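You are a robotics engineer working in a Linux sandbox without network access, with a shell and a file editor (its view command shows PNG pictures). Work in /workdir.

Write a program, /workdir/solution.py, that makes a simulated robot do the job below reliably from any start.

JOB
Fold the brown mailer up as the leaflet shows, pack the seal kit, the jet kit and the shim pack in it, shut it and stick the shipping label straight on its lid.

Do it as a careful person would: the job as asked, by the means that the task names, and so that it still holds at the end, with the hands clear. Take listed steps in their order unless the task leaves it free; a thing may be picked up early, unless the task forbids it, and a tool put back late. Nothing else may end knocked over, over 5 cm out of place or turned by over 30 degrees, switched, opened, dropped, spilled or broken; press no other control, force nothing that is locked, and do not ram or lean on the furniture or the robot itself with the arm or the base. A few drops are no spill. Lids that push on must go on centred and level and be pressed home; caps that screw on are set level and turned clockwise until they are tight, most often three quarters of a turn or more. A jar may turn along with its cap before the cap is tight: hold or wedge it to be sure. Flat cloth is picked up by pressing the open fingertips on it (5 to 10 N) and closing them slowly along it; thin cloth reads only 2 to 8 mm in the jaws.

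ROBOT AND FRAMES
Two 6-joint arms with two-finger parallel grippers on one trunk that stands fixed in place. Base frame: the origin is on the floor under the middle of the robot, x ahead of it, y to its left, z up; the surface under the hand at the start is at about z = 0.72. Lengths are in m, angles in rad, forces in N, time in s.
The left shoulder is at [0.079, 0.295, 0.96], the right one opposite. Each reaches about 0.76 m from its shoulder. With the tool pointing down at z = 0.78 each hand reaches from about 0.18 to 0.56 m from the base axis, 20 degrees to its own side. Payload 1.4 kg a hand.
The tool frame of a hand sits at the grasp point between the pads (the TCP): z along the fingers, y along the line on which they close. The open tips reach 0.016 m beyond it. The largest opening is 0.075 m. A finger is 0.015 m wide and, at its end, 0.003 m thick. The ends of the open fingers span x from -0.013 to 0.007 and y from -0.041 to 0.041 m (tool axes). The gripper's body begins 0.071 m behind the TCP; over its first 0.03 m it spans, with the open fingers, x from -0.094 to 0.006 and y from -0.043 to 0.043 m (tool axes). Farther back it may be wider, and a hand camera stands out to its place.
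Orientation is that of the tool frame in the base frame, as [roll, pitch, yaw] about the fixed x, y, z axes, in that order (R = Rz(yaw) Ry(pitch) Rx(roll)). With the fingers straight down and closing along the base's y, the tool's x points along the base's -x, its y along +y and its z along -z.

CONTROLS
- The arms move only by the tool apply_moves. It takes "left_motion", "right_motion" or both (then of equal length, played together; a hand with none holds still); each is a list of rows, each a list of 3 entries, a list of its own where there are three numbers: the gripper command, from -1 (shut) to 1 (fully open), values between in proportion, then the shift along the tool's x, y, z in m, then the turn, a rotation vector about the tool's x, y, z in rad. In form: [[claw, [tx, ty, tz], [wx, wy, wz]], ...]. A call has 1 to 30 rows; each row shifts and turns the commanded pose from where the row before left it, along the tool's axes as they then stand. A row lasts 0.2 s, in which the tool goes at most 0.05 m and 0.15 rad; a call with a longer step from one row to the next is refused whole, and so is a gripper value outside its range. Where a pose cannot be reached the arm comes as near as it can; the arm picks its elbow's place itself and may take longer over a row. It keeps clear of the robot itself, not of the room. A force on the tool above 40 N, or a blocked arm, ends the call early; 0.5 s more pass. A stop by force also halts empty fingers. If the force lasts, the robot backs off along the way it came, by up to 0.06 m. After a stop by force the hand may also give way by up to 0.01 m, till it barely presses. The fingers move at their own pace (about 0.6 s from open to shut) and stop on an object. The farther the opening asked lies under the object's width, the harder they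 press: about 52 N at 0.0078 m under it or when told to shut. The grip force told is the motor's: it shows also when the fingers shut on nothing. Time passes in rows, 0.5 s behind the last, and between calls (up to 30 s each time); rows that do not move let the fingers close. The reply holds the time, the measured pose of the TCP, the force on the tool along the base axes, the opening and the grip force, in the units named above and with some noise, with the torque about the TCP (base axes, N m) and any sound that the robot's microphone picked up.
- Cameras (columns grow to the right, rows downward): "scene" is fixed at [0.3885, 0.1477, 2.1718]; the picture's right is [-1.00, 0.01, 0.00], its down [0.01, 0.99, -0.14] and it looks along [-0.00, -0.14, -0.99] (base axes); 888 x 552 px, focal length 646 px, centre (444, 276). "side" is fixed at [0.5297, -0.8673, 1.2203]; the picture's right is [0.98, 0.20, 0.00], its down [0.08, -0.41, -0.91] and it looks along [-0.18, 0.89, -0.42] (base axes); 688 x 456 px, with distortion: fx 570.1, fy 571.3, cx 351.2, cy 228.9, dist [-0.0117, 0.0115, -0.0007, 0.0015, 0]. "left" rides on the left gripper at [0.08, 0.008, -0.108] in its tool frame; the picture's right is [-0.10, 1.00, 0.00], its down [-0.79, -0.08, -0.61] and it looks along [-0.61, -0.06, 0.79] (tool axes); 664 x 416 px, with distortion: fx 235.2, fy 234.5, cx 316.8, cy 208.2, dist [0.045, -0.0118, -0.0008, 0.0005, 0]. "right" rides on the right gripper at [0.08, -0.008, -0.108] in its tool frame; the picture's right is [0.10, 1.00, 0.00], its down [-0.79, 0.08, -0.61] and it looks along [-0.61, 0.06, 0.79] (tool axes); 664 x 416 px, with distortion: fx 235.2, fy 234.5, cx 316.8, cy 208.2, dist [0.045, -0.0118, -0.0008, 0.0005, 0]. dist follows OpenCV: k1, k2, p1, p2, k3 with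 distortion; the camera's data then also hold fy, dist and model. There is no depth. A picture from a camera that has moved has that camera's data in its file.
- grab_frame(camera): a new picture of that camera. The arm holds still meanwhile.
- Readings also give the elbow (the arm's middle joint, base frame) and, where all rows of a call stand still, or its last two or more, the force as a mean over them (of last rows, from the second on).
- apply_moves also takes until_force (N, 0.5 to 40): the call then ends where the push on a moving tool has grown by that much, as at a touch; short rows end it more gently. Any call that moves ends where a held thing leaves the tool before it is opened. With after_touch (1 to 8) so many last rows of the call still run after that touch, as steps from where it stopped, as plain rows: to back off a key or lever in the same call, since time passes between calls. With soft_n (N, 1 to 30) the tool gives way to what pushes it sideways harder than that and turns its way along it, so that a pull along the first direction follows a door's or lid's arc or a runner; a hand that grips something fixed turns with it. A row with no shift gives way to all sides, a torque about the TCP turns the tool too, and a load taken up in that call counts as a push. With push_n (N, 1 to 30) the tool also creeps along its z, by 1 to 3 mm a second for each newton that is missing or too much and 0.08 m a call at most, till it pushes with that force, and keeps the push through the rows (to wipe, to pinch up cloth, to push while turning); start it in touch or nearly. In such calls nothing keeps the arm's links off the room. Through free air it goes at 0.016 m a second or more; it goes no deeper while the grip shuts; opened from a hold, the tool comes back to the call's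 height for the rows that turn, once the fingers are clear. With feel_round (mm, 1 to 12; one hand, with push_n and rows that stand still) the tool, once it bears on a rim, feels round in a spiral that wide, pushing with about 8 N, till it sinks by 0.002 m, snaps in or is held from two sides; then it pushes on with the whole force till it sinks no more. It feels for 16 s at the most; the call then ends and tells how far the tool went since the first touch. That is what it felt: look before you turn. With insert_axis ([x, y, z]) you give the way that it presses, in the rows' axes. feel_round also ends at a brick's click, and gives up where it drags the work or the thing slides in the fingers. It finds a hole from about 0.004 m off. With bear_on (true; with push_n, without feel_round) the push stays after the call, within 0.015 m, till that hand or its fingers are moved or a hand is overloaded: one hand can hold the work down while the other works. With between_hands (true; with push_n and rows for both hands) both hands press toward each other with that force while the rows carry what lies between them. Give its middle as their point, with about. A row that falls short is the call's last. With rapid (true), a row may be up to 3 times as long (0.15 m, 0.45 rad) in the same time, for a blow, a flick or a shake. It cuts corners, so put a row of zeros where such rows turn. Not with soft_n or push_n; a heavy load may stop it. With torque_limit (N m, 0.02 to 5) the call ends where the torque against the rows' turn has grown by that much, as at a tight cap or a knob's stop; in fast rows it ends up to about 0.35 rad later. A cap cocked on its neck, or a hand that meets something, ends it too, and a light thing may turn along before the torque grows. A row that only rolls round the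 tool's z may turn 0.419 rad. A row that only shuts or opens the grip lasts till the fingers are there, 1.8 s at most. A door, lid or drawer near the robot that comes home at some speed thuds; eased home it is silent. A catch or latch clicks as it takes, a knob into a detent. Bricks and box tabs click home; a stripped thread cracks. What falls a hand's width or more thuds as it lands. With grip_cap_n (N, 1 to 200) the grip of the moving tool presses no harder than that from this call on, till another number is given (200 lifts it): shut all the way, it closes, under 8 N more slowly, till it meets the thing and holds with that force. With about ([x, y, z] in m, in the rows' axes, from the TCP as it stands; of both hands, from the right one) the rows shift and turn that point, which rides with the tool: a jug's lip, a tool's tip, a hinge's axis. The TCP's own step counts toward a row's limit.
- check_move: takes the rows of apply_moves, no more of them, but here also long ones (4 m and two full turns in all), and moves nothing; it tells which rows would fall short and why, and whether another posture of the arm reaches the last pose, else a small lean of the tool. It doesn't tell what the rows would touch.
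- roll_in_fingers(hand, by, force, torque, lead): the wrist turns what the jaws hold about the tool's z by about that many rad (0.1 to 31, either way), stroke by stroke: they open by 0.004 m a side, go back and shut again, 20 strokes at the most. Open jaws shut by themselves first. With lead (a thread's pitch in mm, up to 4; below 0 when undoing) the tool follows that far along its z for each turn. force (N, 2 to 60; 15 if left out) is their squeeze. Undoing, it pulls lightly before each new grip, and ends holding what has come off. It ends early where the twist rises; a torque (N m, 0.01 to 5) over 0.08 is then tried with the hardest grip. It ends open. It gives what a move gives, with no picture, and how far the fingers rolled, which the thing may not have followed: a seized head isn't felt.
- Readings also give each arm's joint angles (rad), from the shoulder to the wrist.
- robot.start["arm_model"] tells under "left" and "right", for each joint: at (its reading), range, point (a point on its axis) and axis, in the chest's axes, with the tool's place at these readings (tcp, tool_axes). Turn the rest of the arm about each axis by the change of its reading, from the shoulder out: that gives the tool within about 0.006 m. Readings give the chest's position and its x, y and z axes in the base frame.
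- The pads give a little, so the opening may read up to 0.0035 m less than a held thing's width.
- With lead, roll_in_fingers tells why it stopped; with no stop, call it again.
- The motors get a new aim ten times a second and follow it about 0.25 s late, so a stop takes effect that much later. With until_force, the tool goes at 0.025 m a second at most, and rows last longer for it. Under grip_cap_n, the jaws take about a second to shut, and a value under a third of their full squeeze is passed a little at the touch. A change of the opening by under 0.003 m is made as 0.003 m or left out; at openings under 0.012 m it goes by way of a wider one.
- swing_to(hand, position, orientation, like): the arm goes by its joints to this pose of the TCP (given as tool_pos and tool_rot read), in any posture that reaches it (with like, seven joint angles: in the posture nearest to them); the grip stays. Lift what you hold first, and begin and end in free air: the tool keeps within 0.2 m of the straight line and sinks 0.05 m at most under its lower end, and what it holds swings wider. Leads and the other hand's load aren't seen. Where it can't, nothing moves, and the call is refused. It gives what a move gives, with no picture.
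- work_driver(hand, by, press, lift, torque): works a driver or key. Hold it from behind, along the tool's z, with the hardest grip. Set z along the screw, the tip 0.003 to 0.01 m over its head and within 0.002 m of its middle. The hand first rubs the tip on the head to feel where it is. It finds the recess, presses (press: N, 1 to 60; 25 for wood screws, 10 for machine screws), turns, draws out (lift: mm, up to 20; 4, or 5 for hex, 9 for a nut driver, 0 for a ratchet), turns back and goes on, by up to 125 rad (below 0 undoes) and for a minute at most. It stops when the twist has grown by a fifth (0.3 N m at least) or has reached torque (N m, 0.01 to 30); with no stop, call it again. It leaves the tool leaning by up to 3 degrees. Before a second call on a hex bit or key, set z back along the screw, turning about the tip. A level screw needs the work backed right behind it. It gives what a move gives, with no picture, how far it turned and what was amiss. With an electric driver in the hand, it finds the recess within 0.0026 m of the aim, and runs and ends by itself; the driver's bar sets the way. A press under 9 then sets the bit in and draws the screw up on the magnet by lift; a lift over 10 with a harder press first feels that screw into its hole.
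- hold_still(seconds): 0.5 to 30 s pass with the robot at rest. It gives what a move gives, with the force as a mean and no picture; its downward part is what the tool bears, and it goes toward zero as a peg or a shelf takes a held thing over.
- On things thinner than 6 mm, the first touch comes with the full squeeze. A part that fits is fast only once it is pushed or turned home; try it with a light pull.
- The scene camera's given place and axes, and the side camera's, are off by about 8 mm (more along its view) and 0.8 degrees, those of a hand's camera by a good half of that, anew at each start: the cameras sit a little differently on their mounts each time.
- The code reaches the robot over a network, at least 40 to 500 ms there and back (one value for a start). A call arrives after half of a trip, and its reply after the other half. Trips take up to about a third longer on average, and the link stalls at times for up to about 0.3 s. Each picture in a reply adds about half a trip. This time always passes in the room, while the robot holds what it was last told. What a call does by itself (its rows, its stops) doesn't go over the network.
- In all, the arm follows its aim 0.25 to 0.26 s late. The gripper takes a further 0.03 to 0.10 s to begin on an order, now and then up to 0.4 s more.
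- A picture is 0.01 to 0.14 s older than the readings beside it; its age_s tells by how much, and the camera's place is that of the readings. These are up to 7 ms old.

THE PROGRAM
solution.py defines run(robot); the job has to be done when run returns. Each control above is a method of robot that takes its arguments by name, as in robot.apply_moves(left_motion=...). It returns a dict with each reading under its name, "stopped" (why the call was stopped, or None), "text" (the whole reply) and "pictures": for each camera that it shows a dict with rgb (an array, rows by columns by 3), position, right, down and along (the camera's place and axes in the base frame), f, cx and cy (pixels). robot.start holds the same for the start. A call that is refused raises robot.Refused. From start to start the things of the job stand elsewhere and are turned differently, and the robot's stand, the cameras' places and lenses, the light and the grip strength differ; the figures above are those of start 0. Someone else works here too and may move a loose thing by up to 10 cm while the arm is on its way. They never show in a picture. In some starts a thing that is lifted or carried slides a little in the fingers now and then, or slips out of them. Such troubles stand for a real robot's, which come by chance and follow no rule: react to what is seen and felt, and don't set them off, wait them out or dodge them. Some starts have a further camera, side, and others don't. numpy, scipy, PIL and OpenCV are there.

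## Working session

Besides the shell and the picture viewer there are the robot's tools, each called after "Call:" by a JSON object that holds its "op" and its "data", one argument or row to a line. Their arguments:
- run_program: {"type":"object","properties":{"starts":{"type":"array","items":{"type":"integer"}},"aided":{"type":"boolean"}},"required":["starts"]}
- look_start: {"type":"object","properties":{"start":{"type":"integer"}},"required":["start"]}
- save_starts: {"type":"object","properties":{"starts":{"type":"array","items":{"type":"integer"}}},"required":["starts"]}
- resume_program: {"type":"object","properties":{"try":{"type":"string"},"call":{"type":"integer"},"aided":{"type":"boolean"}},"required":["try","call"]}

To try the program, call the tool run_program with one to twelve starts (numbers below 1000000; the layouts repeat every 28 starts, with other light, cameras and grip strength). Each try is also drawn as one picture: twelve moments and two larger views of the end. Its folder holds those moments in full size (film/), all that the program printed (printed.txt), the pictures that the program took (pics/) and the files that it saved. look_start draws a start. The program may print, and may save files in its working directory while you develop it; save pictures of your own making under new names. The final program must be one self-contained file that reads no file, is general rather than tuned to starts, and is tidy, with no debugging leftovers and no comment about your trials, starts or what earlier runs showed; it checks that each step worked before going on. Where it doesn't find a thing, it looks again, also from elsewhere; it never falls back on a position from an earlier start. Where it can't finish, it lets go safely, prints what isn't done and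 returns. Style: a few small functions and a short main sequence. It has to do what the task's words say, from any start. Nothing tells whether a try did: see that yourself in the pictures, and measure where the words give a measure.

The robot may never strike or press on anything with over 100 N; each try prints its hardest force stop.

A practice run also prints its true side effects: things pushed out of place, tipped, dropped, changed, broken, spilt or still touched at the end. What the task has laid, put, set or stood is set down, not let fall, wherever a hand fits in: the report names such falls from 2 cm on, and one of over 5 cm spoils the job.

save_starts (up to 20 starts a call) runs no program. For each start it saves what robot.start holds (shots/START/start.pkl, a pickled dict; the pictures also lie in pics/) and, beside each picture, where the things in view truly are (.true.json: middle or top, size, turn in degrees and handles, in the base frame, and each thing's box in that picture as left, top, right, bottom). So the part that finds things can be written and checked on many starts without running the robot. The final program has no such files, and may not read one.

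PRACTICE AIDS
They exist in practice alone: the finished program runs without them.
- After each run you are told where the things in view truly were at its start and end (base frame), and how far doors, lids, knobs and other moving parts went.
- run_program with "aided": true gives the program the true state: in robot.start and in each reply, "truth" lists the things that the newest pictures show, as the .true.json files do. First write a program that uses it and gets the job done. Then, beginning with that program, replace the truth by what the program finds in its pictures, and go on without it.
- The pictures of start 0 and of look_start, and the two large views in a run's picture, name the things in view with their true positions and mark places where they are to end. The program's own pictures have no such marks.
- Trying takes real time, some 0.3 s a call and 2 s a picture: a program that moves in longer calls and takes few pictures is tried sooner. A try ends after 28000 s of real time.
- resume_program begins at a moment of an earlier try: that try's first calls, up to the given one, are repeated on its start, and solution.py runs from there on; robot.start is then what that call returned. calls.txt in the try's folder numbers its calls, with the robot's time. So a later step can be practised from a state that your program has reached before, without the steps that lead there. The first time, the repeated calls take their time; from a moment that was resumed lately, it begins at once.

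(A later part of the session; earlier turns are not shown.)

```bash
cd /workdir; cat src/a_geo.py src/b_arm.py src/e_bot.py
```

```text
"""Fold a mailer from its flat blank, pack three kits in it, shut it and label it.

Places on the mailer are given in its own frame: u to the right, v to the back (the lid's side),
z up from the table. A side s is +1 (right) or -1 (left). Angles are in degrees.
"""
import re
from contextlib import suppress
from dataclasses import dataclass, replace

import cv2
import numpy as np
from scipy.spatial.transform import Rotation

TABLE = .72
TIP = .016                                  # the fingertips lie this far beyond the TCP
OPEN = .075
STIFFNESS = np.array([80, 80, 80, 10, 10, 10.])   # of the joints, N m / rad
SAG = np.radians([0, .068, .09, .26, .65, 0])     # of the links, which the motors do not read, rad / N m
WEIGHTS = np.array([14.4, 9.6, 4.6, 3.9, 6.9])    # of the links from the upper arm out, N
JOINTS = [0, 1, 3, 4, 5, 6]                 # the readings that belong to real joints
HAND = {1: 'right', -1: 'left'}
U, V, Z = np.eye(3)
DOWN = np.diag([-1., 1, -1])
WORLD = (0, 0, 0)
FREE = 35                                   # how far a hand in free air may be turned from what is asked
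SQUARE = -90                                # the mailer's yaw when its front faces the robot


class GiveUp(Exception):
    """A step cannot be done."""


class Upset(Exception):
    """A move was cut short or a grip missed: back off, look and try again."""


# ---------------------------------------------------------------- geometry

def sin(a):
    return np.sin(np.radians(a))


def cos(a):
    return np.cos(np.radians(a))


def wrap(a, period=360):
    return (a + period / 2) % period - period / 2


def turn(vector):
    return cv2.Rodrigues(np.array(vector, float))[0]


def turn_vector(R):
    return Rotation.from_matrix(R).as_rotvec()


def rx(a):
    return turn(U * np.radians(a))


def ry(a):
    return turn(V * np.radians(a))


def rz(a):
    return turn(Z * np.radians(a))


def frame(pose):
    """Origin and axes of a pose (x, y, yaw) on the table."""
    return np.array([pose[0], pose[1], TABLE]), rz(pose[2])


def place(points, pose):
    origin, axes = frame(pose)
    return origin + np.asarray(points) @ axes.T


def rectangle(u0, u1, v0, v1, z=0.):
    return np.array([(u0, v0, z), (u1, v0, z), (u1, v1, z), (u0, v1, z)])


def shoulder(s):
    return np.array([.06, -s * .3])


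def across(s, out=0, front=0):
    """The jaws close along u and the hand's back points along v. It leans out to its own side and to the front."""
    return ry(s * out) @ rx(front) @ rz(90) @ DOWN


def along(s, out=0, front=0, yaw=0):
    """The jaws close along v and the hand's back points to the middle, less yaw."""
    return rx(front) @ ry(s * out) @ rz(90 + s * (90 - yaw)) @ DOWN


def heading(direction, lean, tilt=0):
    """The hand's back and its fingers' lean point in that direction; tilt leans it to the right of that."""
    return rz(direction - 90) @ across(1, tilt, lean)


def level(pitch):
    """The fingers point along x, this far below the level, one above the other."""
    return ry(pitch - 90) @ rz(90) @ DOWN


# ---------------------------------------------------------------- the blank

def make_panels():
    """name: (parent, direction across the crease, place of the crease, outline on the flat blank)"""
    def whole(half):
        return half + [(-u, v) for u, v in half[::-1]]
    panels = {
        'base': (None, U, 0, whole([(.1035, -.0615), (.1035, .0615)])),
        'front wall': ('base', -V, .0615, whole([(.1, -.1325), (.1, -.0615)])),
        'back wall': ('base', V, .0615, whole([(.1, .0615), (.1, .1326)])),
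        'lid': ('back wall', V, .1326, whole([(.0915, .1326), (.0915, .2515)])),
        'tuck': ('lid', V, .2515,
                 whole([(.0873, .2515), (.0873, .298), (.085, .307), (.079, .3135), (.069, .316)]))}
    ear = [(.1, .0645), (.158, .0645), (.158, .116), (.134, .13), (.1, .13)]
    inner = [(.2505, .0195), (.2535, .022), (.2535, .043), (.2505, .0455), (.2505, .056), (.181, .0595)]
    wing = [(.0915, .1345), (.11, .1405), (.125, .15), (.141, .167), (.154, .187), (.154, .223), (.0915, .2435)]
    for s, side in HAND.items():
        for name, parent, crease, outline in [
                ('front ear', 'front wall', .1, [(u, -v) for u, v in ear[::-1]]),
                ('back ear', 'back wall', .1, ear),
                ('outer wall', 'base', .1035, rectangle(.1035, .1743, -.0625, .0625)[:, :2]),
                ('wall top', side + ' outer wall', .1743, rectangle(.1743, .181, -.0595, .0595)[:, :2]),
                ('inner wall', side + ' wall top', .181, [(u, -v) for u, v in inner[::-1]] + inner),
                ('wing', 'lid', .0915, wing)]:
            panels[f'{side} {name}'] = (parent, s * U, crease, [(s * u, v) for u, v in outline][::s])
    return {name: (*p[:3], np.array([(u, v, 0) for u, v in p[3]])) for name, p in panels.items()}


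PANELS = make_panels()
HALF = .00135                               # half the card's thickness
LID_TOP = .0725


def panel_frames(folds):
    """Turn and shift of each panel, in the mailer's frame, with the creases at these angles."""
    rocked = rx(-folds.get('base', 0))      # the blank may have rocked back onto its lid
    frames = {'base': (rocked, Z * HALF + (V - rocked @ V) * .0615)}
    for name, (parent, out, crease, _) in list(PANELS.items())[1:]:
        R, t = frames[parent]
        T = turn(np.radians(folds.get(name, 0)) * np.array([out[1], -out[0], 0]))
        frames[name] = R @ T, t + R @ (out - T @ out) * crease
    return frames


def on_panel(name, folds, u, v, z=0):
    R, t = panel_frames(folds)[name]
    return t + R @ [u, v, z]


def outlines(folds):
    return [t + PANELS[name][3] @ R.T for name, (R, t) in panel_frames(folds).items()]


def make_rim():
    """Points along the panels' edges: panel number, place, direction."""
    rim = []
    for i, (*_, outline) in enumerate(PANELS.values()):
        for a, b in zip(outline, np.roll(outline, -1, 0)):
            length = np.linalg.norm(b - a)
            rim += [(i, a + (b - a) * d / length, (b - a) / length) for d in np.arange(.004, length - .003, .006)]
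    return [np.array(column) for column in zip(*rim)]


RIM_PANEL, RIM_POINT, RIM_WAY = make_rim()


# ---------------------------------------------------------------- arms

@dataclass
class Way:
    """A waypoint of the fingertips, and the force with which the tool is to push there."""
    tip: np.ndarray
    R: np.ndarray
    gap: float
    force: np.ndarray
    contact: np.ndarray     # where that force acts: from the fingertips, in the tool's axes
    rows: int               # the least number of rows on the way there
    pace: float             # the longest step of a row
    give: float             # how far the tool may be turned from R where the arm cannot do better

    def seen_from(self, pose):
        origin, axes = frame(pose)
        return replace(self, tip=origin + axes @ self.tip, R=axes @ self.R, force=axes @ self.force)

    def shifted(self, shift, **changes):
        return replace(self, tip=self.tip + shift, **changes)


def at(tip, R, gap=OPEN, finger=None, force=(0, 0, 0), rows=1, pace=.035, grip=None, palm=0, give=8):
    """A waypoint. With finger (a direction), tip places the finger on that side; grip overrides the gap told."""
    y = 0 if finger is None else np.sign(R[:, 1] @ finger) * gap / 2
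    return Way(np.array(tip, float) - R[:, 1] * y, R, gap if grip is None else grip, np.array(force, float),
               np.array([0, y, -palm]), rows, pace, give)


class Arm:
    """Kinematics of one arm, and what it was last told."""

    def __init__(self, start, name):
        model, chest = start['arm_model'][name], np.array(start['chest position'])
        self.name = name
        self.zero = np.array(model['at'])[JOINTS]
        self.range = np.array(model['range'])[JOINTS] + [.03, -.03]
        self.points = np.array(model['point'])[JOINTS] + chest
        self.axes = np.array(model['axis'])[JOINTS]
        self.axes /= np.linalg.norm(self.axes, axis=1)[:, None]
        self.tcp = np.array(model['tcp']) + chest
        self.tool = Rotation.from_matrix(np.array(model['tool_axes']).T).as_matrix()
        self.offset = np.zeros(6)           # true joint angles less their readings, without the sag
        self.shift = np.zeros(3)            # true place of the shoulder less the model's
        self.gap = OPEN
        self.reset(start)

    def reset(self, reply):
        """Take the readings for the command."""
        self.q = self.told = self.read(reply)
        self.force, self.contact = np.zeros(3), np.zeros(3)

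    def read(self, reply):
        return np.array(reply[self.name + '_joint angles'])[JOINTS]

    def chain(self, q):
        """The TCP, the tool's axes, and a point and the axis of each joint."""
        R, t, points, axes = np.eye(3), np.zeros(3), [], []
        for point, axis, angle in zip(self.points, self.axes, q - self.zero):
            points.append(R @ point + t)
            axes.append(R @ axis)
            T = turn(axis * angle)
            t, R = t + R @ (point - T @ point), R @ T
        return R @ self.tcp + t, R @ self.tool, np.array(points), np.array(axes)

    def sag(self, q):
        p, R, points, axes = self.chain(q)
        middles = np.vstack([(points[1:4] + points[2:5]) / 2, points[5], p + R @ [-.03, 0, -.09]])
        levers = np.einsum('jki,ji->jk', middles - points[:, None], np.cross(-Z, axes))
        return SAG * (np.triu(levers, -1) @ WEIGHTS)

    def tip(self, q):
        """Where the point between the fingertips truly is at these readings, and the tool's axes."""
        p, R = self.chain(q + self.offset + self.sag(q))[:2]
        return p + self.shift + R[:, 2] * TIP, R

    def solve(self, tip, R, q, give):
        """The readings near q that put the fingertips there, turned no more than give from R; None if there are none."""
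        def step(J):
            return np.linalg.solve(J.T @ J + 3e-5 * np.eye(6), J.T @ np.r_[miss, .04 * twist])

        for i in range(40):
            if i % 4 == 0:
                bend = self.offset + self.sag(q)
            p, R0, points, axes = self.chain(q + bend)
            p = p + R0[:, 2] * TIP
            miss, twist = tip - self.shift - p, turn_vector(R @ R0.T)
            J = np.vstack([np.cross(axes, p - points).T, .04 * axes.T])
            change = step(J)
            change = step(J * (np.where(change > 0, self.range[:, 1] - q, q - self.range[:, 0]) > 1e-6))
            if np.abs(change).max() < 3e-4:
                break
            q = np.clip(q + change * min(1, .3 / np.abs(change).max()), *self.range.T)
        return q if np.linalg.norm(miss) < give / 2500 and np.linalg.norm(twist) < np.radians(give) else None

    def loaded(self, q, force, contact):
        """The command that makes the soft joints, standing at q, push with this force at that point of the tool."""
        p, R, points, axes = self.chain(q + self.offset)
        return q + np.cross(axes, p + R @ (contact + TIP * Z) - points) @ force / STIFFNESS

    def plan(self, ways):
        """Rows of (posture, command, gap, force, contact, number of the waypoint) that lead through these waypoints."""
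        q, told, force, contact, plan = self.q, self.told, self.force, self.contact, []
        tip, R = self.tip(q)
        for number, way in enumerate(ways):
            twist = turn_vector(R.T @ way.R)
            n = int(np.ceil(max(way.rows, np.linalg.norm(way.tip - tip) / way.pace, np.linalg.norm(twist) / .13,
                                np.linalg.norm((way.force - force) * [1, 1, .4]) / 4)))
            for share in np.arange(1, n + 1) / n:
                q = self.solve(tip + (way.tip - tip) * share, R @ turn(twist * share), q, way.give if share == 1 else FREE)
                if q is None:
                    raise Upset(f'the {self.name} hand cannot reach')
                load = force + (way.force - force) * share, contact + (way.contact - contact) * share
                command = self.loaded(q, *load)
                shift, spin = self.step(told, command)
                m = int(max(np.linalg.norm(shift) / .046, np.linalg.norm(spin) / .14)) + 1
                plan += [(q, told + (command - told) * j / m, way.gap, *load, number) for j in range(1, m + 1)]
                told = command
            tip, R, force, contact = way.tip, way.R, way.force, way.contact
        return plan

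    def step(self, q0, q1):
        (p0, R0), (p1, R1) = self.chain(q0)[:2], self.chain(q1)[:2]
        return R0.T @ (p1 - p0), turn_vector(R0.T @ R1)

    def rows(self, plan):
        """The plan as rows for apply_moves; from here on the arm counts as told so."""
        rows = []
        for row in plan:
            shift, spin = self.step(self.told, row[1])
            self.q, self.told, self.gap, self.force, self.contact, _ = row
            rows.append([float(2 * self.gap / OPEN - 1), shift.tolist(), spin.tolist()])
        return rows


# ---------------------------------------------------------------- the robot

POSE_SPREAD = {'x': .02, 'y': .02, 'yaw': 4}


def spread_of(name, sigmas):
    return {(name, i): sigma for i, sigma in enumerate(sigmas)}


def angles(name, low, high):
    return [{name: angle} for angle in range(low, high + 1, 5)]


class Bot:
    """The robot, and what it knows: state holds the mailer's pose, its creases' angles and the cameras' corrections."""

    def __init__(self, robot):
        self.robot, self.reply = robot, robot.start
        self.arms = {s: Arm(robot.start, name) for s, name in HAND.items()}
        self.state = {'x': .33, 'y': 0, 'yaw': SQUARE, **dict.fromkeys(PANELS, 0)}
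        self.things = {}                    # the poses of the board, the kits and the label
        self.table = self.line = self.board_home = None
        self.busy, self.last = 1, {}        # the hand that moved last, and where each was last sent
        self.clicks = 0                     # how many have been heard

    @property
    def pose(self):
        return pose_of(self.state)

    def go(self, ways, poses=(), **options):
        """Move the hands through their waypoints together. These are in the mailer's frame, or in the hand's of poses."""
        self.busy = next(iter(ways))
        self.play({s: [way.seen_from(dict(poses).get(s, self.pose)) for way in ways[s]] for s in ways}, options)

    def play(self, ways, options):
        """The same in the base frame. It goes on after a stop that only tells that card slid out from between open fingers."""
        plans = {s: self.arms[s].plan(ways[s]) for s in ways}
        n = max(map(len, plans.values()))
        plans = {s: plan + plan[-1:] * (n - len(plan)) for s, plan in plans.items()}
        self.last.update({s: ways[s][-1:] for s in ways})
        for i in range(0, n, 30):
            rows = {HAND[s] + '_motion': self.arms[s].rows(plan[i:i + 30]) for s, plan in plans.items()}
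            self.reply = self.robot.apply_moves(**rows, **options)
            self.clicks += self.reply['text'].count('click')
            if self.reply['stopped'] or 'short' in self.reply['text']:
                reason = self.reply['stopped'] or 'a move fell short'
                self.stay()
                slip = re.search(r'row (\d+) \((\w+) hand\): the held thing left', reason)
                rest = slip and {**self.last, **{s: ways[s][plans[s][min(i + int(slip[1]), n - 1)][-1]:] for s in ways}}
                if slip and rest[1 if slip[2] == 'right' else -1][0].gap:
                    return self.play(rest, options)
                raise Upset(reason)

    def stay(self):
        """A stop changes both arms' commands: tell them to stay just where they are, so that these are known again."""
        for arm in self.arms.values():
            position, orientation, joints = (self.reply[f'{arm.name}_{key}'] for key in ('tool_pos', 'tool_rot', 'joint angles'))
            arm.reset(self.reply)
            with suppress(self.robot.Refused):
                self.reply = self.robot.swing_to(hand=arm.name, position=position, orientation=orientation, like=joints)

    def move(self, s, ways, pose=None, cap=None):
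        """Move one hand; cap limits its squeeze from here on."""
        self.go({s: ways}, {} if pose is None else {s: pose}, **({'grip_cap_n': cap} if cap else {}))

    def reaches(self, s, way):
        way = way.seen_from(self.pose)
        return self.arms[s].solve(way.tip, way.R, self.arms[s].q, 1) is not None

    def can(self, s, ways, pose):
        """Whether the hand could go through these waypoints."""
        arm = self.arms[s]
        try:
            plan = arm.plan([replace(way, give=2).seen_from(pose) for way in ways])
        except Upset:
            return False
        commands = [arm.told] + [row[1] for row in plan[::-(len(plan) // 30 + 1)][::-1]]
        rows = [[2 * arm.gap / OPEN - 1] + [part.tolist() for part in arm.step(*pair)] for pair in zip(commands, commands[1:])]
        return 'short' not in self.robot.check_move(**{HAND[s] + '_motion': rows})['text']

    def width(self, s):
        return self.reply[HAND[s] + '_grip_width']

    def felt(self, s, finger=None):
        """Where the readings put the fingertips, or the finger on that side, in the mailer's frame."""
        arm, (origin, axes) = self.arms[s], frame(self.pose)
        tip, R = arm.tip(arm.read(self.reply))
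        tip, y = axes.T @ (tip - origin), axes.T @ R[:, 1]
        return tip if finger is None else tip + y * np.sign(y @ finger) * self.width(s) / 2

    def here(self, s, shift=(0, 0, 0), pose=None, **options):
        """A waypoint where the hand was last sent, without its push."""
        arm, (origin, axes) = self.arms[s], frame(self.pose if pose is None else pose)
        tip, R = arm.tip(arm.q)
        return at(axes.T @ (tip - origin) + shift, axes.T @ R, **{'gap': arm.gap, **options})

    def rise(self, s, z=.14, pose=None):
        """Waypoints that ease the hand's push and lift it to at least this height."""
        here = self.here(s, pose=pose, rows=2, give=FREE)
        return [here] * bool(self.arms[s].force.any()) + [here.shifted(Z * max(z - here.tip[2], 0), rows=1)]

    def back_off(self):
        """Let go of everything, draw the fingers out the way they point and lift both hands."""
        for s in self.busy, -self.busy:
            here = self.here(s, rows=3, give=FREE)
            opened = replace(here, gap=min(1.5 * self.width(s) + .02, OPEN))
            with suppress(Upset):
                self.move(s, [here, opened, opened.shifted(-.07 * here.R[:, 2], pace=.015)], cap=200)
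            with suppress(Upset):
                self.move(s, self.rise(s, .17))

    def view(self, s=None):
        """A new picture from that hand's camera, or from the scene camera."""
        name, arm = HAND.get(s, 'scene'), self.arms.get(s)
        picture = self.robot.grab_frame(camera=name)['pictures'][name]
        return View(picture, name, arm, arm and arm.read(self.reply)).aim(self.state)

    def travel(self, spots):
        """Take the hands to these waypoints of the base frame, keeping as high as the start or the end."""
        ways = {s: self.rise(s, spot.tip[2], WORLD) for s, spot in spots.items()}
        for s, spot in spots.items():
            spot = replace(spot, give=FREE)
            ways[s] += [spot.shifted((ways[s][-1].tip - spot.tip) * Z), replace(spot, rows=2)]
        self.go(ways, dict.fromkeys(spots, WORLD))

    def stand_back(self, sides, x, y, z=.17):
        """Take these hands to where their cameras see that place from either side."""
        self.travel({s: at((np.clip(x, .31, .43), np.clip(y - s * .22, -.33, .33), z), rz(SQUARE) @ along(s, 35, 0, 10), .05)
                     for s in sides})

    def look(self, *choices, sides=(1, -1)):
        """Stand back and measure the mailer's pose, and the creases in choices (each a list of ways they may stand)."""
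        for ahead, z, span in (0, .17, .12), (-.03, .22, .25):
            self.stand_back(sides, self.state['x'] + ahead, self.state['y'], z)
            state = track([self.view()] + [self.view(s) for s in sides], self.state, choices, span)
            if state:
                self.state = state
                return
        raise GiveUp('the mailer is not to be seen')

    def until(self, done, act, choices, what, tries=3):
        """Act and look, till the look shows that it is done."""
        for _ in range(tries):
            if done():
                return
            try:
                act()
            except Upset:
                self.back_off()
            self.look(*choices)
            if self.state['base']:
                self.move(1, [at((.165, .02, z), across(1, 10, 10), 0, pace=pace) for z, pace in ((.12, .035), (.004, .008), (.12, .02))])
                self.look(*choices)
        if not done():
            raise GiveUp(what)


def track(views, state, choices, span):
    """The state that fits these pictures, the first of them the scene camera's; None if the mailer isn't in them."""
    def score(guess):
        return sum(likeness(view, guess) for view in views) - .1 * sum(abs(guess[name] - state[name]) for name in PANELS)

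    def choose(guess):
        for choice in choices:
            guess = max(({**guess, **folds} for folds in choice), key=score)
        return guess

    def settle(guess):
        pose, _ = search(views[0], views[0].card, outlines(guess), expected, span, expected[2] + np.arange(-30, 31, 3), border=3)
        guess, _ = fit(views, {**guess, **dict(zip(POSE_SPREAD, pose))}, POSE_SPREAD, (12, 8, 5))
        return fit(views, choose(choose(guess)), {**POSE_SPREAD, **loose, **creases}, (8, 5, 3, 3))

    expected, creases = pose_of(state), {name: 8 for choice in choices for name in choice[0]}
    loose = {key: sigma for view in views for key, sigma in spread_of(view.name, [.0007] * 3 + [.15] * 3).items()}
    guesses = [{**state, 'base': 0}, choose({**state, 'base': 0})]
    if 20 < guesses[1]['back wall'] < 60:
        guesses.append({**guesses[1], 'base': guesses[1]['back wall']})
    new, agreeing = max(map(settle, guesses), key=lambda result: score(result[0]))
    return {key: state[key] if key in loose else new[key] for key in state} if sum(agreeing) > 40 else None


def likeness(view, state):
    """How much card, less how much table, the model covers in a picture; card counts less where a panel's shade is uneven."""
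    card, shade = view.aim(state).card[::2, ::2], view.shade[::2, ::2]
    card = card - np.maximum(card, 0) * np.clip((.23 - view.warmth[::2, ::2]) * 30, 0, 1.5)     # pale wood is no card
    numbers = np.zeros(card.shape, np.uint8)
    panels = sorted((place(outline, pose_of(state)) for outline in outlines(state)), key=lambda p: -np.linalg.norm(p.mean(0) - view.eye))
    for i, panel in enumerate(panels):
        cv2.fillPoly(numbers, [np.round(view.project(panel) * 8).astype(np.int32)], i + 1, cv2.LINE_8, 4)
    covered = numbers > 0
    card, shade, numbers = card[covered], shade[covered], numbers[covered]
    weight = np.maximum(card, 0)
    means = np.bincount(numbers, weight * shade) / (np.bincount(numbers, weight) + 1e-6)
    return (card - weight * np.minimum(((shade - means[numbers]) / .5) ** 2, 1)).sum()
```

```bash
cd /workdir; cat src/g_fold.py
```

```text
# ---------------------------------------------------------------- folding

def press(bot, s, u, v, R, gap, force):
    """Hold the blank down with the fingertips."""
    bot.move(s, bot.rise(s, .12) + [at((u, v, .12), R, gap), at((u, v, .018), R, gap), at((u, v, .003), R, gap, pace=.01),
                                    at((u, v, .003), R, gap, force=-force * Z)])


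def straddle(bot, s, hinge, out, length, top, cap=12):
    """Raise a flap that lies flat: one finger bears on its crease, the other grips its edge, and the hand tips over."""
    gap, push = min(OPEN, length + .012), .012

    def lean(angle):
        aside = max(0, -angle) * slant
        return across(s, angle, aside) if out[0] else along(s, aside, angle)

    def outer(d, z, angle=7, **options):
        return at(hinge + out * d + Z * z, lean(angle), gap, out, **options)

    def inner(angle, **options):
        return at(hinge + out * (length - gap - push) + Z * .0027, lean(angle), gap, -out, **options)

    for slant in .35, .5, .65, .8, .95:
        if bot.reaches(s, inner(-top).shifted(-.012 * out + .015 * Z)):
            break
    bot.move(s, bot.rise(s, .1) + [outer(length + .008, .08), outer(length + .008, .012),
                                   outer(length + .008, -.001, force=-2 * Z, pace=.008)])
    for force in np.arange(3, 13, 1.5):
        bot.move(s, [outer(length - push, -.001, force=-2 * Z - force * out, rows=2)])
        slid = length - (bot.felt(s, out) - hinge) @ out
        if slid > .003:
            break
    hinge = hinge - slid * out
    seated = inner(2, force=-19 * Z - 2 * out, rows=3)
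    seated.contact *= .3
    try:
        bot.move(s, [seated, replace(seated, gap=gap - .005)], cap=cap)
        tipped = inner(-top, force=-19 * Z, grip=0)
        bot.move(s, [inner(a, force=-19 * Z - out, grip=gap - .008) for a in (2, -4)] +
                 [inner(-10, force=-19 * Z, grip=0), tipped, replace(tipped, rows=2)])
        bot.move(s, [inner(-top, force=-8 * Z, grip=OPEN, rows=2), inner(-top, grip=OPEN)], cap=200)
    except Upset:
        bot.move(s, [bot.here(s, gap=OPEN, rows=2)], cap=200)
    bot.move(s, [bot.here(s, .015 * Z), outer(length + .006, .06, 5, grip=OPEN)])


def bend_inner_wall(bot, s):
    name = HAND[s] + ' inner wall'

    def act():
        straddle(bot, s, np.array([s * .181, 0, 0]), s * U, .0695 * cos(bot.state[name] * .8), 36)
        bot.state[name] += 11

    bot.until(lambda: bot.state[name] > 17, act, [angles(name, 0, 60)], f'the {name} does not lift', 5)


def fold_over(bot, s, hinge, out, length, lean):
    """Get a finger under a lifted ear, and sweep the ear right over and flat."""
    def finger(d, z, angle, gap=OPEN, **options):
        return at(hinge + out * d + Z * z, lean(angle), gap, out, **options)

    def push(a):
        return 3.2 * (Z * cos(a) - out * sin(a))

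    def arc(a, angle=10, gap=.038, share=1., **options):
        r = length - .022
        return finger(r * cos(a) + HALF * sin(a), HALF + r * sin(a) - HALF * cos(a), angle, gap, force=share * push(a), **options)

    bot.move(s, [finger(length + .008, .1, 25), finger(length + .008, .03, 25), finger(length + .006, .005, 30),
                 finger(length - .016, .006, 30, pace=.012, force=.5 * push(60)),
                 finger(length * cos(40) - .013, length * sin(40) - .018, 30, pace=.012, force=.8 * push(50)),
                 arc(60, 25, .05, pace=.012), arc(85, 15, pace=.015, rows=2)])
    bot.move(s, [arc(a) for a in (100, 115, 130)])
    bot.move(s, [arc(145), arc(160), arc(178, share=1.8, rows=4)])
    bot.move(s, [arc(165, share=.5, rows=2), arc(140, share=.3), finger(-.022, .1, 10, .038)])


def fold_back_ear(bot, s):
    name, hinge = HAND[s] + ' back ear', np.array([s * .1, .09, 0])

    def act():
        if bot.state[name] < 9:
            straddle(bot, s, hinge, s * U, .058, 40, 10)
            bot.state[name] += 12
        else:
            press(bot, -s, -s * .06, .06, along(-s, 22), OPEN, 20)
            fold_over(bot, s, hinge, s * U, .058, lambda a: across(s, a, max(0, a - 5) * .8))
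            bot.state[name] = 92

    bot.until(lambda: bot.state[name] > 72, act, [angles(name, 0, 130)], f'the {name} does not fold', 6)


def ear_grip(s, wall, front, gap=0, down=0, inward=0, **options):
    """The hand at a back ear, with the back wall at that angle."""
    tip = np.array([s * .099, .0615, HALF]) + .054 * (V * cos(wall + 45) + Z * sin(wall + 45))
    return at(tip, across(s, 0, front), gap, force=-down * Z - s * inward * U, **options)


def take_ear(bot, s, wall, front, aside=0):
    opened = ear_grip(s, wall, front, .06).shifted(s * aside * U)
    over = opened.shifted(.05 * Z - .01 * V, R=across(s, 0, front + 8))
    bot.move(s, bot.rise(s) + [over.shifted(.02 * Z), over, opened, replace(opened, rows=2), ear_grip(s, wall, front, rows=4)], cap=200)
    if not .001 < bot.width(s) < .006:
        raise Upset('missed the ear')


def turn_wall(s, start, end, front):
    return [ear_grip(s, a, front + a - start + 4 * min(1, (a - start) / 10), down=4) for a in np.linspace(start, end, 6)]


def leave_ear(bot, s):
    bot.move(s, [bot.here(s, gap=.03, rows=3), bot.here(s, (s * .01, -.03, .05), gap=.03)])


def front_wall_x(bot):
    """Where the blank must lie for a finger to reach the table in front of it."""
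    return max(.4, table_front(bot) + .16)


def rolling_y(bot):
    """Nearer to the robot the feeder is less in the way, and the blank lies more to the middle."""
    return min(bot.line, max(.02, bot.line - .038))


def crease_back_wall(bot):
    """Stand the back wall up by its ears, hand over hand, so that it stays part of the way up, and slide the blank on."""
    def act():
        take_ear(bot, 1, bot.state['back wall'], -6)
        bot.move(1, turn_wall(1, bot.state['back wall'], 48, -6))
        bot.state['back wall'] = 46
        take_ear(bot, -1, 46, 4, .012)
        bot.state.update(zip(POSE_SPREAD, (front_wall_x(bot), bot.line, SQUARE)))
        bot.go({s: [ear_grip(s, 47, front, down=1, rows=rows) for rows in (8, 2)] for s, front in ((1, 45), (-1, 5))})
        leave_ear(bot, 1)
        bot.move(-1, turn_wall(-1, 46, 90, 4))
        bot.move(1, bot.rise(1) + [at((.2, .02, .14), across(1, 15, 15), .06)])
        bot.move(-1, [ear_grip(-1, a, a - 42, down=4) for a in (80, 70, 60, 50)])
        leave_ear(bot, -1)
        bot.state['back wall'] = 39

    choices = [angles('back wall', 0, 70)] + [angles(side + ' back ear', 60, 120) for side in HAND.values()]
    bot.until(lambda: bot.state['back wall'] > 27, act, choices, 'the back wall does not rise')


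def pinch(name, folds, u, v, toward, back, gap=0, z=0, **options):
    """The jaws about a panel at (u, v) of the flat blank; the fingers point toward, the hand's back points back."""
    R, t = panel_frames(folds)[name]
    return at(t + R @ [u, v, z], R @ np.c_[-back, np.cross(back, toward), toward], gap, **options)


def overfold_front_wall(bot, s):
    """Pinch the lifted front wall, turn it inwards and press it down on the base, so that it springs back to upright."""
    def grip(a, gap=0, lag=0, **options):
        way = pinch('front wall', {'front wall': a}, s * .03, -.1175, V * cos(15) - s * U * sin(15), -s * U * cos(15) - V * sin(15))
        return at(way.tip, rx(lag) @ way.R, gap, -V * sin(a) - Z * cos(a), **options)

    def bear(a, lean, force, back=0, gap=.032, **options):
        return at(on_panel('front wall', {'front wall': a}, s * .03, -.1175, -HALF), rx(41 - lean) @ grip(131).R, gap, -V,
                  force=-force * Z + back * V, **options)

    start = max(bot.state['front wall'], 58)
    if bot.state['front wall'] < 50:
        bot.move(s, bot.rise(s) + [at((s * .03, v, z), grip(58).R, .05, -V, pace=pace)
                                   for v, z, pace in ((-.142, .06, .035), (-.135, .013, .02), (-.118, .011, .008))])
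        bot.move(s, [grip(a, lag=a - 58, rows=2) for a in (30, 45, 58)] + [grip(58, rows=2, force=-4 * Z)])
    else:
        opened = replace(grip(start), gap=.04)
        bot.move(s, bot.rise(s) + [opened.shifted(.05 * Z), opened, replace(opened, rows=3), grip(start, rows=4)])
    if not .001 < bot.width(s) < .007:
        raise Upset('missed the front wall')
    bot.move(s, [grip(a, force=-5 * Z) for a in np.linspace(start, 90, 4)[1:]])
    pulled = grip(90, force=-2 * Z - 2 * V, pace=.02)
    bot.move(s, [pulled, replace(pulled, rows=2)], (max(.345, table_front(bot) + .085), rolling_y(bot), bot.state['yaw']))
    x, y, _ = place(bot.felt(s) - grip(90).tip, bot.pose)
    bot.state.update({'x': x, 'y': y, 'front wall': 129})
    bot.move(s, [grip(a, force=-6 * Z) for a in (90, 100, 110, 120, 131, 131)])
    bot.look(sides=(-s,))
    press(bot, -s, -s * .117, .036, across(-s, 0, 18), OPEN, 20)
    bot.state.update({'front wall': 92, 'left front ear': -40, 'right front ear': -40})
    bot.move(s, [bear(131, 41, 6, 3.5, 0, rows=2), bear(133, 41, 6, 4, .01, rows=2), bear(136, 38, 7, 4.5, .02, rows=2)])
    bot.move(s, [bear(139, 28, 9, 4.5), bear(141, 10, 14, 5)])
    bot.move(s, [bear(146, 8, 24, 5, rows=2), bear(150, 8, 32, 4, rows=2), bear(152, 8, 32, 3, rows=10)])
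    for a in 160, 168:
        bot.move(s, [bear(a, 8, 30, 2, rows=15)])
    bot.move(s, [bear(165, 8, 12, 1, rows=2), bear(150, 8, 4, 1), bear(130, 8, 2, 1), bear(110, 5, 1, 1), bear(92, 0, 0),
                 bear(84, 0, 0, 0, .05), at((s * .03, -.0615, .13), bear(88, 0, 0).R, .05)])


def fold_front_wall(bot):
    def act():
        if bot.state['front wall'] > 16:
            if bot.state['x'] < .428:
                bring_mailer(bot, .442)
            return overfold_front_wall(bot, s)
        if not front_wall_x(bot) - .014 < bot.state['x'] < .445:
            bring_mailer(bot, front_wall_x(bot))
        straddle(bot, s, np.array([s * .04, -.0615, 0]), -V, .071 - bot.state['front wall'] / 4000, 38)
        bot.state['front wall'] += 11

    s = 1 if bot.line < .01 else -1
    choices = [angles('front wall', 0, 120), [{side + ' front ear': a for side in HAND.values()} for a in range(-70, 11, 10)]]
    bot.until(lambda: bot.state['front wall'] > 87, act, choices, 'the front wall does not stay up', 7)


def fold_front_ear(bot, s):
    name = HAND[s] + ' front ear'

    def grip(a, gap=0, depth=.018, r=.038, **options):
        wall = np.interp(a, [24, 50], [bot.state['front wall'], min(bot.state['front wall'], 87)])
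        return pinch(name, {'front wall': wall, name: a}, s * (.1 + r), depth - .13, V, s * U, gap, **options)

    def act():
        press(bot, -s, -s * .155, 0, across(-s, 0, 10), .03, 12)
        start = max(bot.state[name], 24)
        if bot.state[name] < 0:
            bot.move(s, [grip(20, OPEN, depth, .014, z=-.028, pace=pace) for depth, pace in ((-.06, .035), (.018, .02))])
            bot.move(s, [grip(20, .06, z=-.004), grip(24, rows=4)])
        else:
            bot.move(s, [grip(start, .06, -.06), grip(start, .06), grip(start, .06, rows=3), grip(start, rows=4)])
        if not .001 < bot.width(s) < .007:
            raise Upset('missed the ear')
        bot.move(s, [grip(a, force=-1.5 * Z) for a in np.linspace(start, 165, 11)] + [grip(165, rows=8)])
        bot.move(s, [grip(a) for a in np.linspace(165, 95, 5)] + [grip(95, .03, rows=3), grip(95, .03, -.05)])
        bot.state[name] = 91

    bot.until(lambda: bot.state[name] > 70, act, [angles(name, -70, 125), angles('front wall', 75, 100)], f'the {name} does not fold')


def side_folds(s, outer, top, inner):
    return {f'{HAND[s]} {name}': a for name, a in (('outer wall', outer), ('wall top', top), ('inner wall', inner))}


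def roll_finger(s, outer, bend, lean, gap, r=.038, normal=3, tangent=0):
    """The inner finger on the inner wall's outside, r from its crease, while the side is rolled up."""
    top, slope, share = np.interp(bend, [0, 55, 140, 180], [0, 14, 95, 90]), outer + bend, np.clip((outer - 15) / 60, 0, 1)
    tip = on_panel(HAND[s] + ' inner wall', side_folds(s, outer, top, bend - top), s * (.181 + r), -.015 + .023 * share, -HALF)
    force = normal * (Z * cos(slope) - s * U * sin(slope)) + tangent * (Z * sin(slope) + s * U * cos(slope))
    return at(tip + s * U * .003 * np.clip((180 - slope) / 60, 0, 1), across(s, lean, 25 + 14 * share), gap, -s * U,
              force=force, pace=.014)


def clamp(s, gap, force=0, z=.015, v=.022, **options):
    return at((s * .102, v, z), across(s, -4, 40), gap, force=-force * Z, palm=.09, **options)


def roll_side(bot, s, holder, anchor):
    """Scoop the side up and roll its inner wall over the ears. holder(wall, push) gives the other hand's waypoint."""
    def scoop(u, z, **options):
        return at((s * u, -.015, z), across(s, 42, 25), 0, **options)

    inward = -s * U
    bot.go({s: [scoop(.2635, .1), scoop(.2655, .014), scoop(.2635, .006, rows=2), scoop(.2385, .006, pace=.012),
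                scoop(.2215, .018, pace=.01, force=1.5 * Z + 2 * inward), scoop(.2035, .03, pace=.012, force=2 * Z + 2 * inward)],
            -s: [holder(85, 0)] * 3 + [holder(85, 2)]}, {-s: anchor})
    for wall, push, stages in [
            (85, 3, [(15, 45, 38, 0), (25, 42, 34, 0), (35, 42, 30, 0), (50, 42, 25, 0, .034), (65, 40, 20, 0, .03), (78, 42, 15, .03, .026)]),
            (86, 4, [(88, 55, 10, .05, .026, 4), (90, 75, 8, .06, .028, 5, 1)]),
            (88, 4, [(90, 95, 6, .065, .034, 5, 1), (90, 115, 4, .065, .042, 5, 1)]),
            (89, 0, [(90, 130, 2, .06, .046, 4), (90, 145, 0, .05, .05, 4)]),
            (89, 0, [(90, 160, -2, .035, .052, 3), (90, 172, -4, .02, .052, 1)])]:
        bot.go({s: [roll_finger(s, *stage) for stage in stages], -s: [holder(wall, push)]}, {-s: anchor})
    bot.state.update({**side_folds(s, 90, 85, 95), 'back wall': 90, 'front wall': 90})
    bot.move(s, [clamp(s, .02, 0, .02, rows=2), clamp(s, 0, 0, .02, rows=6)], cap=25)
    if bot.width(s) > .02:
        raise Upset('the inner wall did not go in')


def latch_side(bot, s):
    """Close the jaws just so far that the inner wall's tabs stand over their slots, and press with the palm till they click."""
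    clicks = bot.clicks
    bot.move(s, [clamp(s, .015, 0, .02, rows=3), clamp(s, .015, rows=2), clamp(s, .015, 10, rows=3), clamp(s, .015, 16, rows=3)], cap=30)
    for gap, force in zip([.012, .0105, .009, .013, .011, .01, .008, .012, .0105, .009, .007, .011], np.linspace(20, 31, 12)):
        if bot.clicks == clicks:
            with suppress(Upset):
                bot.move(s, [clamp(s, .016, 8, rows=3), clamp(s, gap, 8, rows=4), clamp(s, gap, force, rows=5), clamp(s, gap, force, rows=4)])
    bot.move(s, [clamp(s, .015, 16, rows=2), clamp(s, .015, 24, rows=2), clamp(s, .015, 24, rows=5)])
    bot.move(s, [clamp(s, .015, rows=3), clamp(s, .03, rows=3), clamp(s, .03, 0, .1, -.02)], cap=200)


def side_choices(s):
    return [[side_folds(s, *folds) for folds in [(90, 85, 95), (0, 0, 20), (15, 5, 30), (35, 20, 45), (50, 40, 60), (70, 55, 80)]],
            angles('back wall', 30, 95)]


def side_stands(bot, s):
    outer = bot.state[HAND[s] + ' outer wall']
    if 25 < outer < 80:
        raise GiveUp(f'the {HAND[s]} side has sprung open')
    return outer >= 80 and bot.state['back wall'] > 80


def fold_left_side(bot):
    """The right hand holds the back wall up by its right ear while the left hand rolls the left side."""
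    def act():
        anchor, start = bot.pose, bot.state['back wall']
        take_ear(bot, 1, start, start - 41)
        bot.move(1, turn_wall(1, start, 82, start - 41))
        bot.state['back wall'] = 83
        bot.look(angles('back wall', 70, 95), sides=(-1,))
        roll_side(bot, -1, lambda wall, push: ear_grip(1, wall, wall - 38, down=4, inward=push, rows=3), anchor)
        bot.move(1, [ear_grip(1, 90, 53, down=11, rows=3)], anchor)
        latch_side(bot, -1)
        bot.move(1, [ear_grip(1, 89, 51, .03, rows=3), ear_grip(1, 89, 51, .03).shifted((0, -.03, .08))], anchor)

    bot.until(lambda: side_stands(bot, -1), act, side_choices(-1), 'the left side does not lock')


def wall_grip(gap=0, z=.035, **options):
    return at((-.101, .005, z), across(-1, -3, 32), gap, **options)


def take_wall(bot):
    bot.move(-1, bot.rise(-1) + [wall_grip(.04, .11), wall_grip(.04), wall_grip(.04, rows=2), wall_grip(rows=5)], cap=10)
    if not .005 < bot.width(-1) < .016:
        raise Upset('missed the side wall')


def carry_box(bot, target):
    """Slide the box, which the left hand holds by its side wall."""
    poses = path(bot.pose, target, 3)
    if not near(poses[0], target, .008, 2):
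        ways = [wall_grip(force=-1.5 * Z, pace=.012, rows=2).seen_from(pose) for pose in [*poses, poses[-1]]]
        bot.state.update(zip(POSE_SPREAD, poses[-1]))
        bot.move(-1, [way.shifted(-TABLE * Z) for way in ways], WORLD)


def leave_wall(bot, pose=None):
    bot.move(-1, [wall_grip(rows=2), wall_grip(.04, rows=3), wall_grip(.04, .11)], pose, cap=200)


def fold_right_side(bot):
    """The left hand holds the finished side, clear of the feeder, while the right hand rolls the right side."""
    def act():
        take_wall(bot)
        x, y = rim_of(FEEDER, bot.things['label'])
        carry_box(bot, np.array([.395, max(bot.line, (y + np.interp(x, [.43, .46, .5, .7], [.44, .38, .38, .18])).max()), SQUARE]))
        anchor = bot.pose
        bot.move(-1, [wall_grip(force=-8 * Z)])
        bot.look(sides=(1,))
        roll_side(bot, 1, lambda wall, push: wall_grip(force=-8 * Z + .6 * push * U, rows=3), anchor)
        nearer = V * min(0, -bot.state['y'])  # an arm that is stretched out cannot press hard
        bot.move(-1, [wall_grip(force=-2 * Z)], anchor)
        bot.state['y'], anchor = bot.state['y'] + nearer[1], anchor + nearer
        bot.go({s: [way, replace(way, rows=3)] for s, way in
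                ((1, clamp(1, 0, 0, .02, pace=.012)), (-1, wall_grip(force=-2 * Z, pace=.012)))}, {-1: anchor})
        bot.move(-1, [wall_grip(force=-8 * Z)], anchor)
        latch_side(bot, 1)
        leave_wall(bot, anchor)

    bot.until(lambda: side_stands(bot, 1), act, side_choices(1), 'the right side does not lock')


def bring_box(bot):
    """Stand the box where both hands reach it well."""
    target = np.array([.415, 0, SQUARE])

    def act():
        bot.stand_back([1], *target[:2])
        take_wall(bot)
        carry_box(bot, target)
        leave_wall(bot)

    bot.until(lambda: near(bot.pose, target, .012, 4), act, [angles('lid', -20, 20)], 'the box does not move')
```

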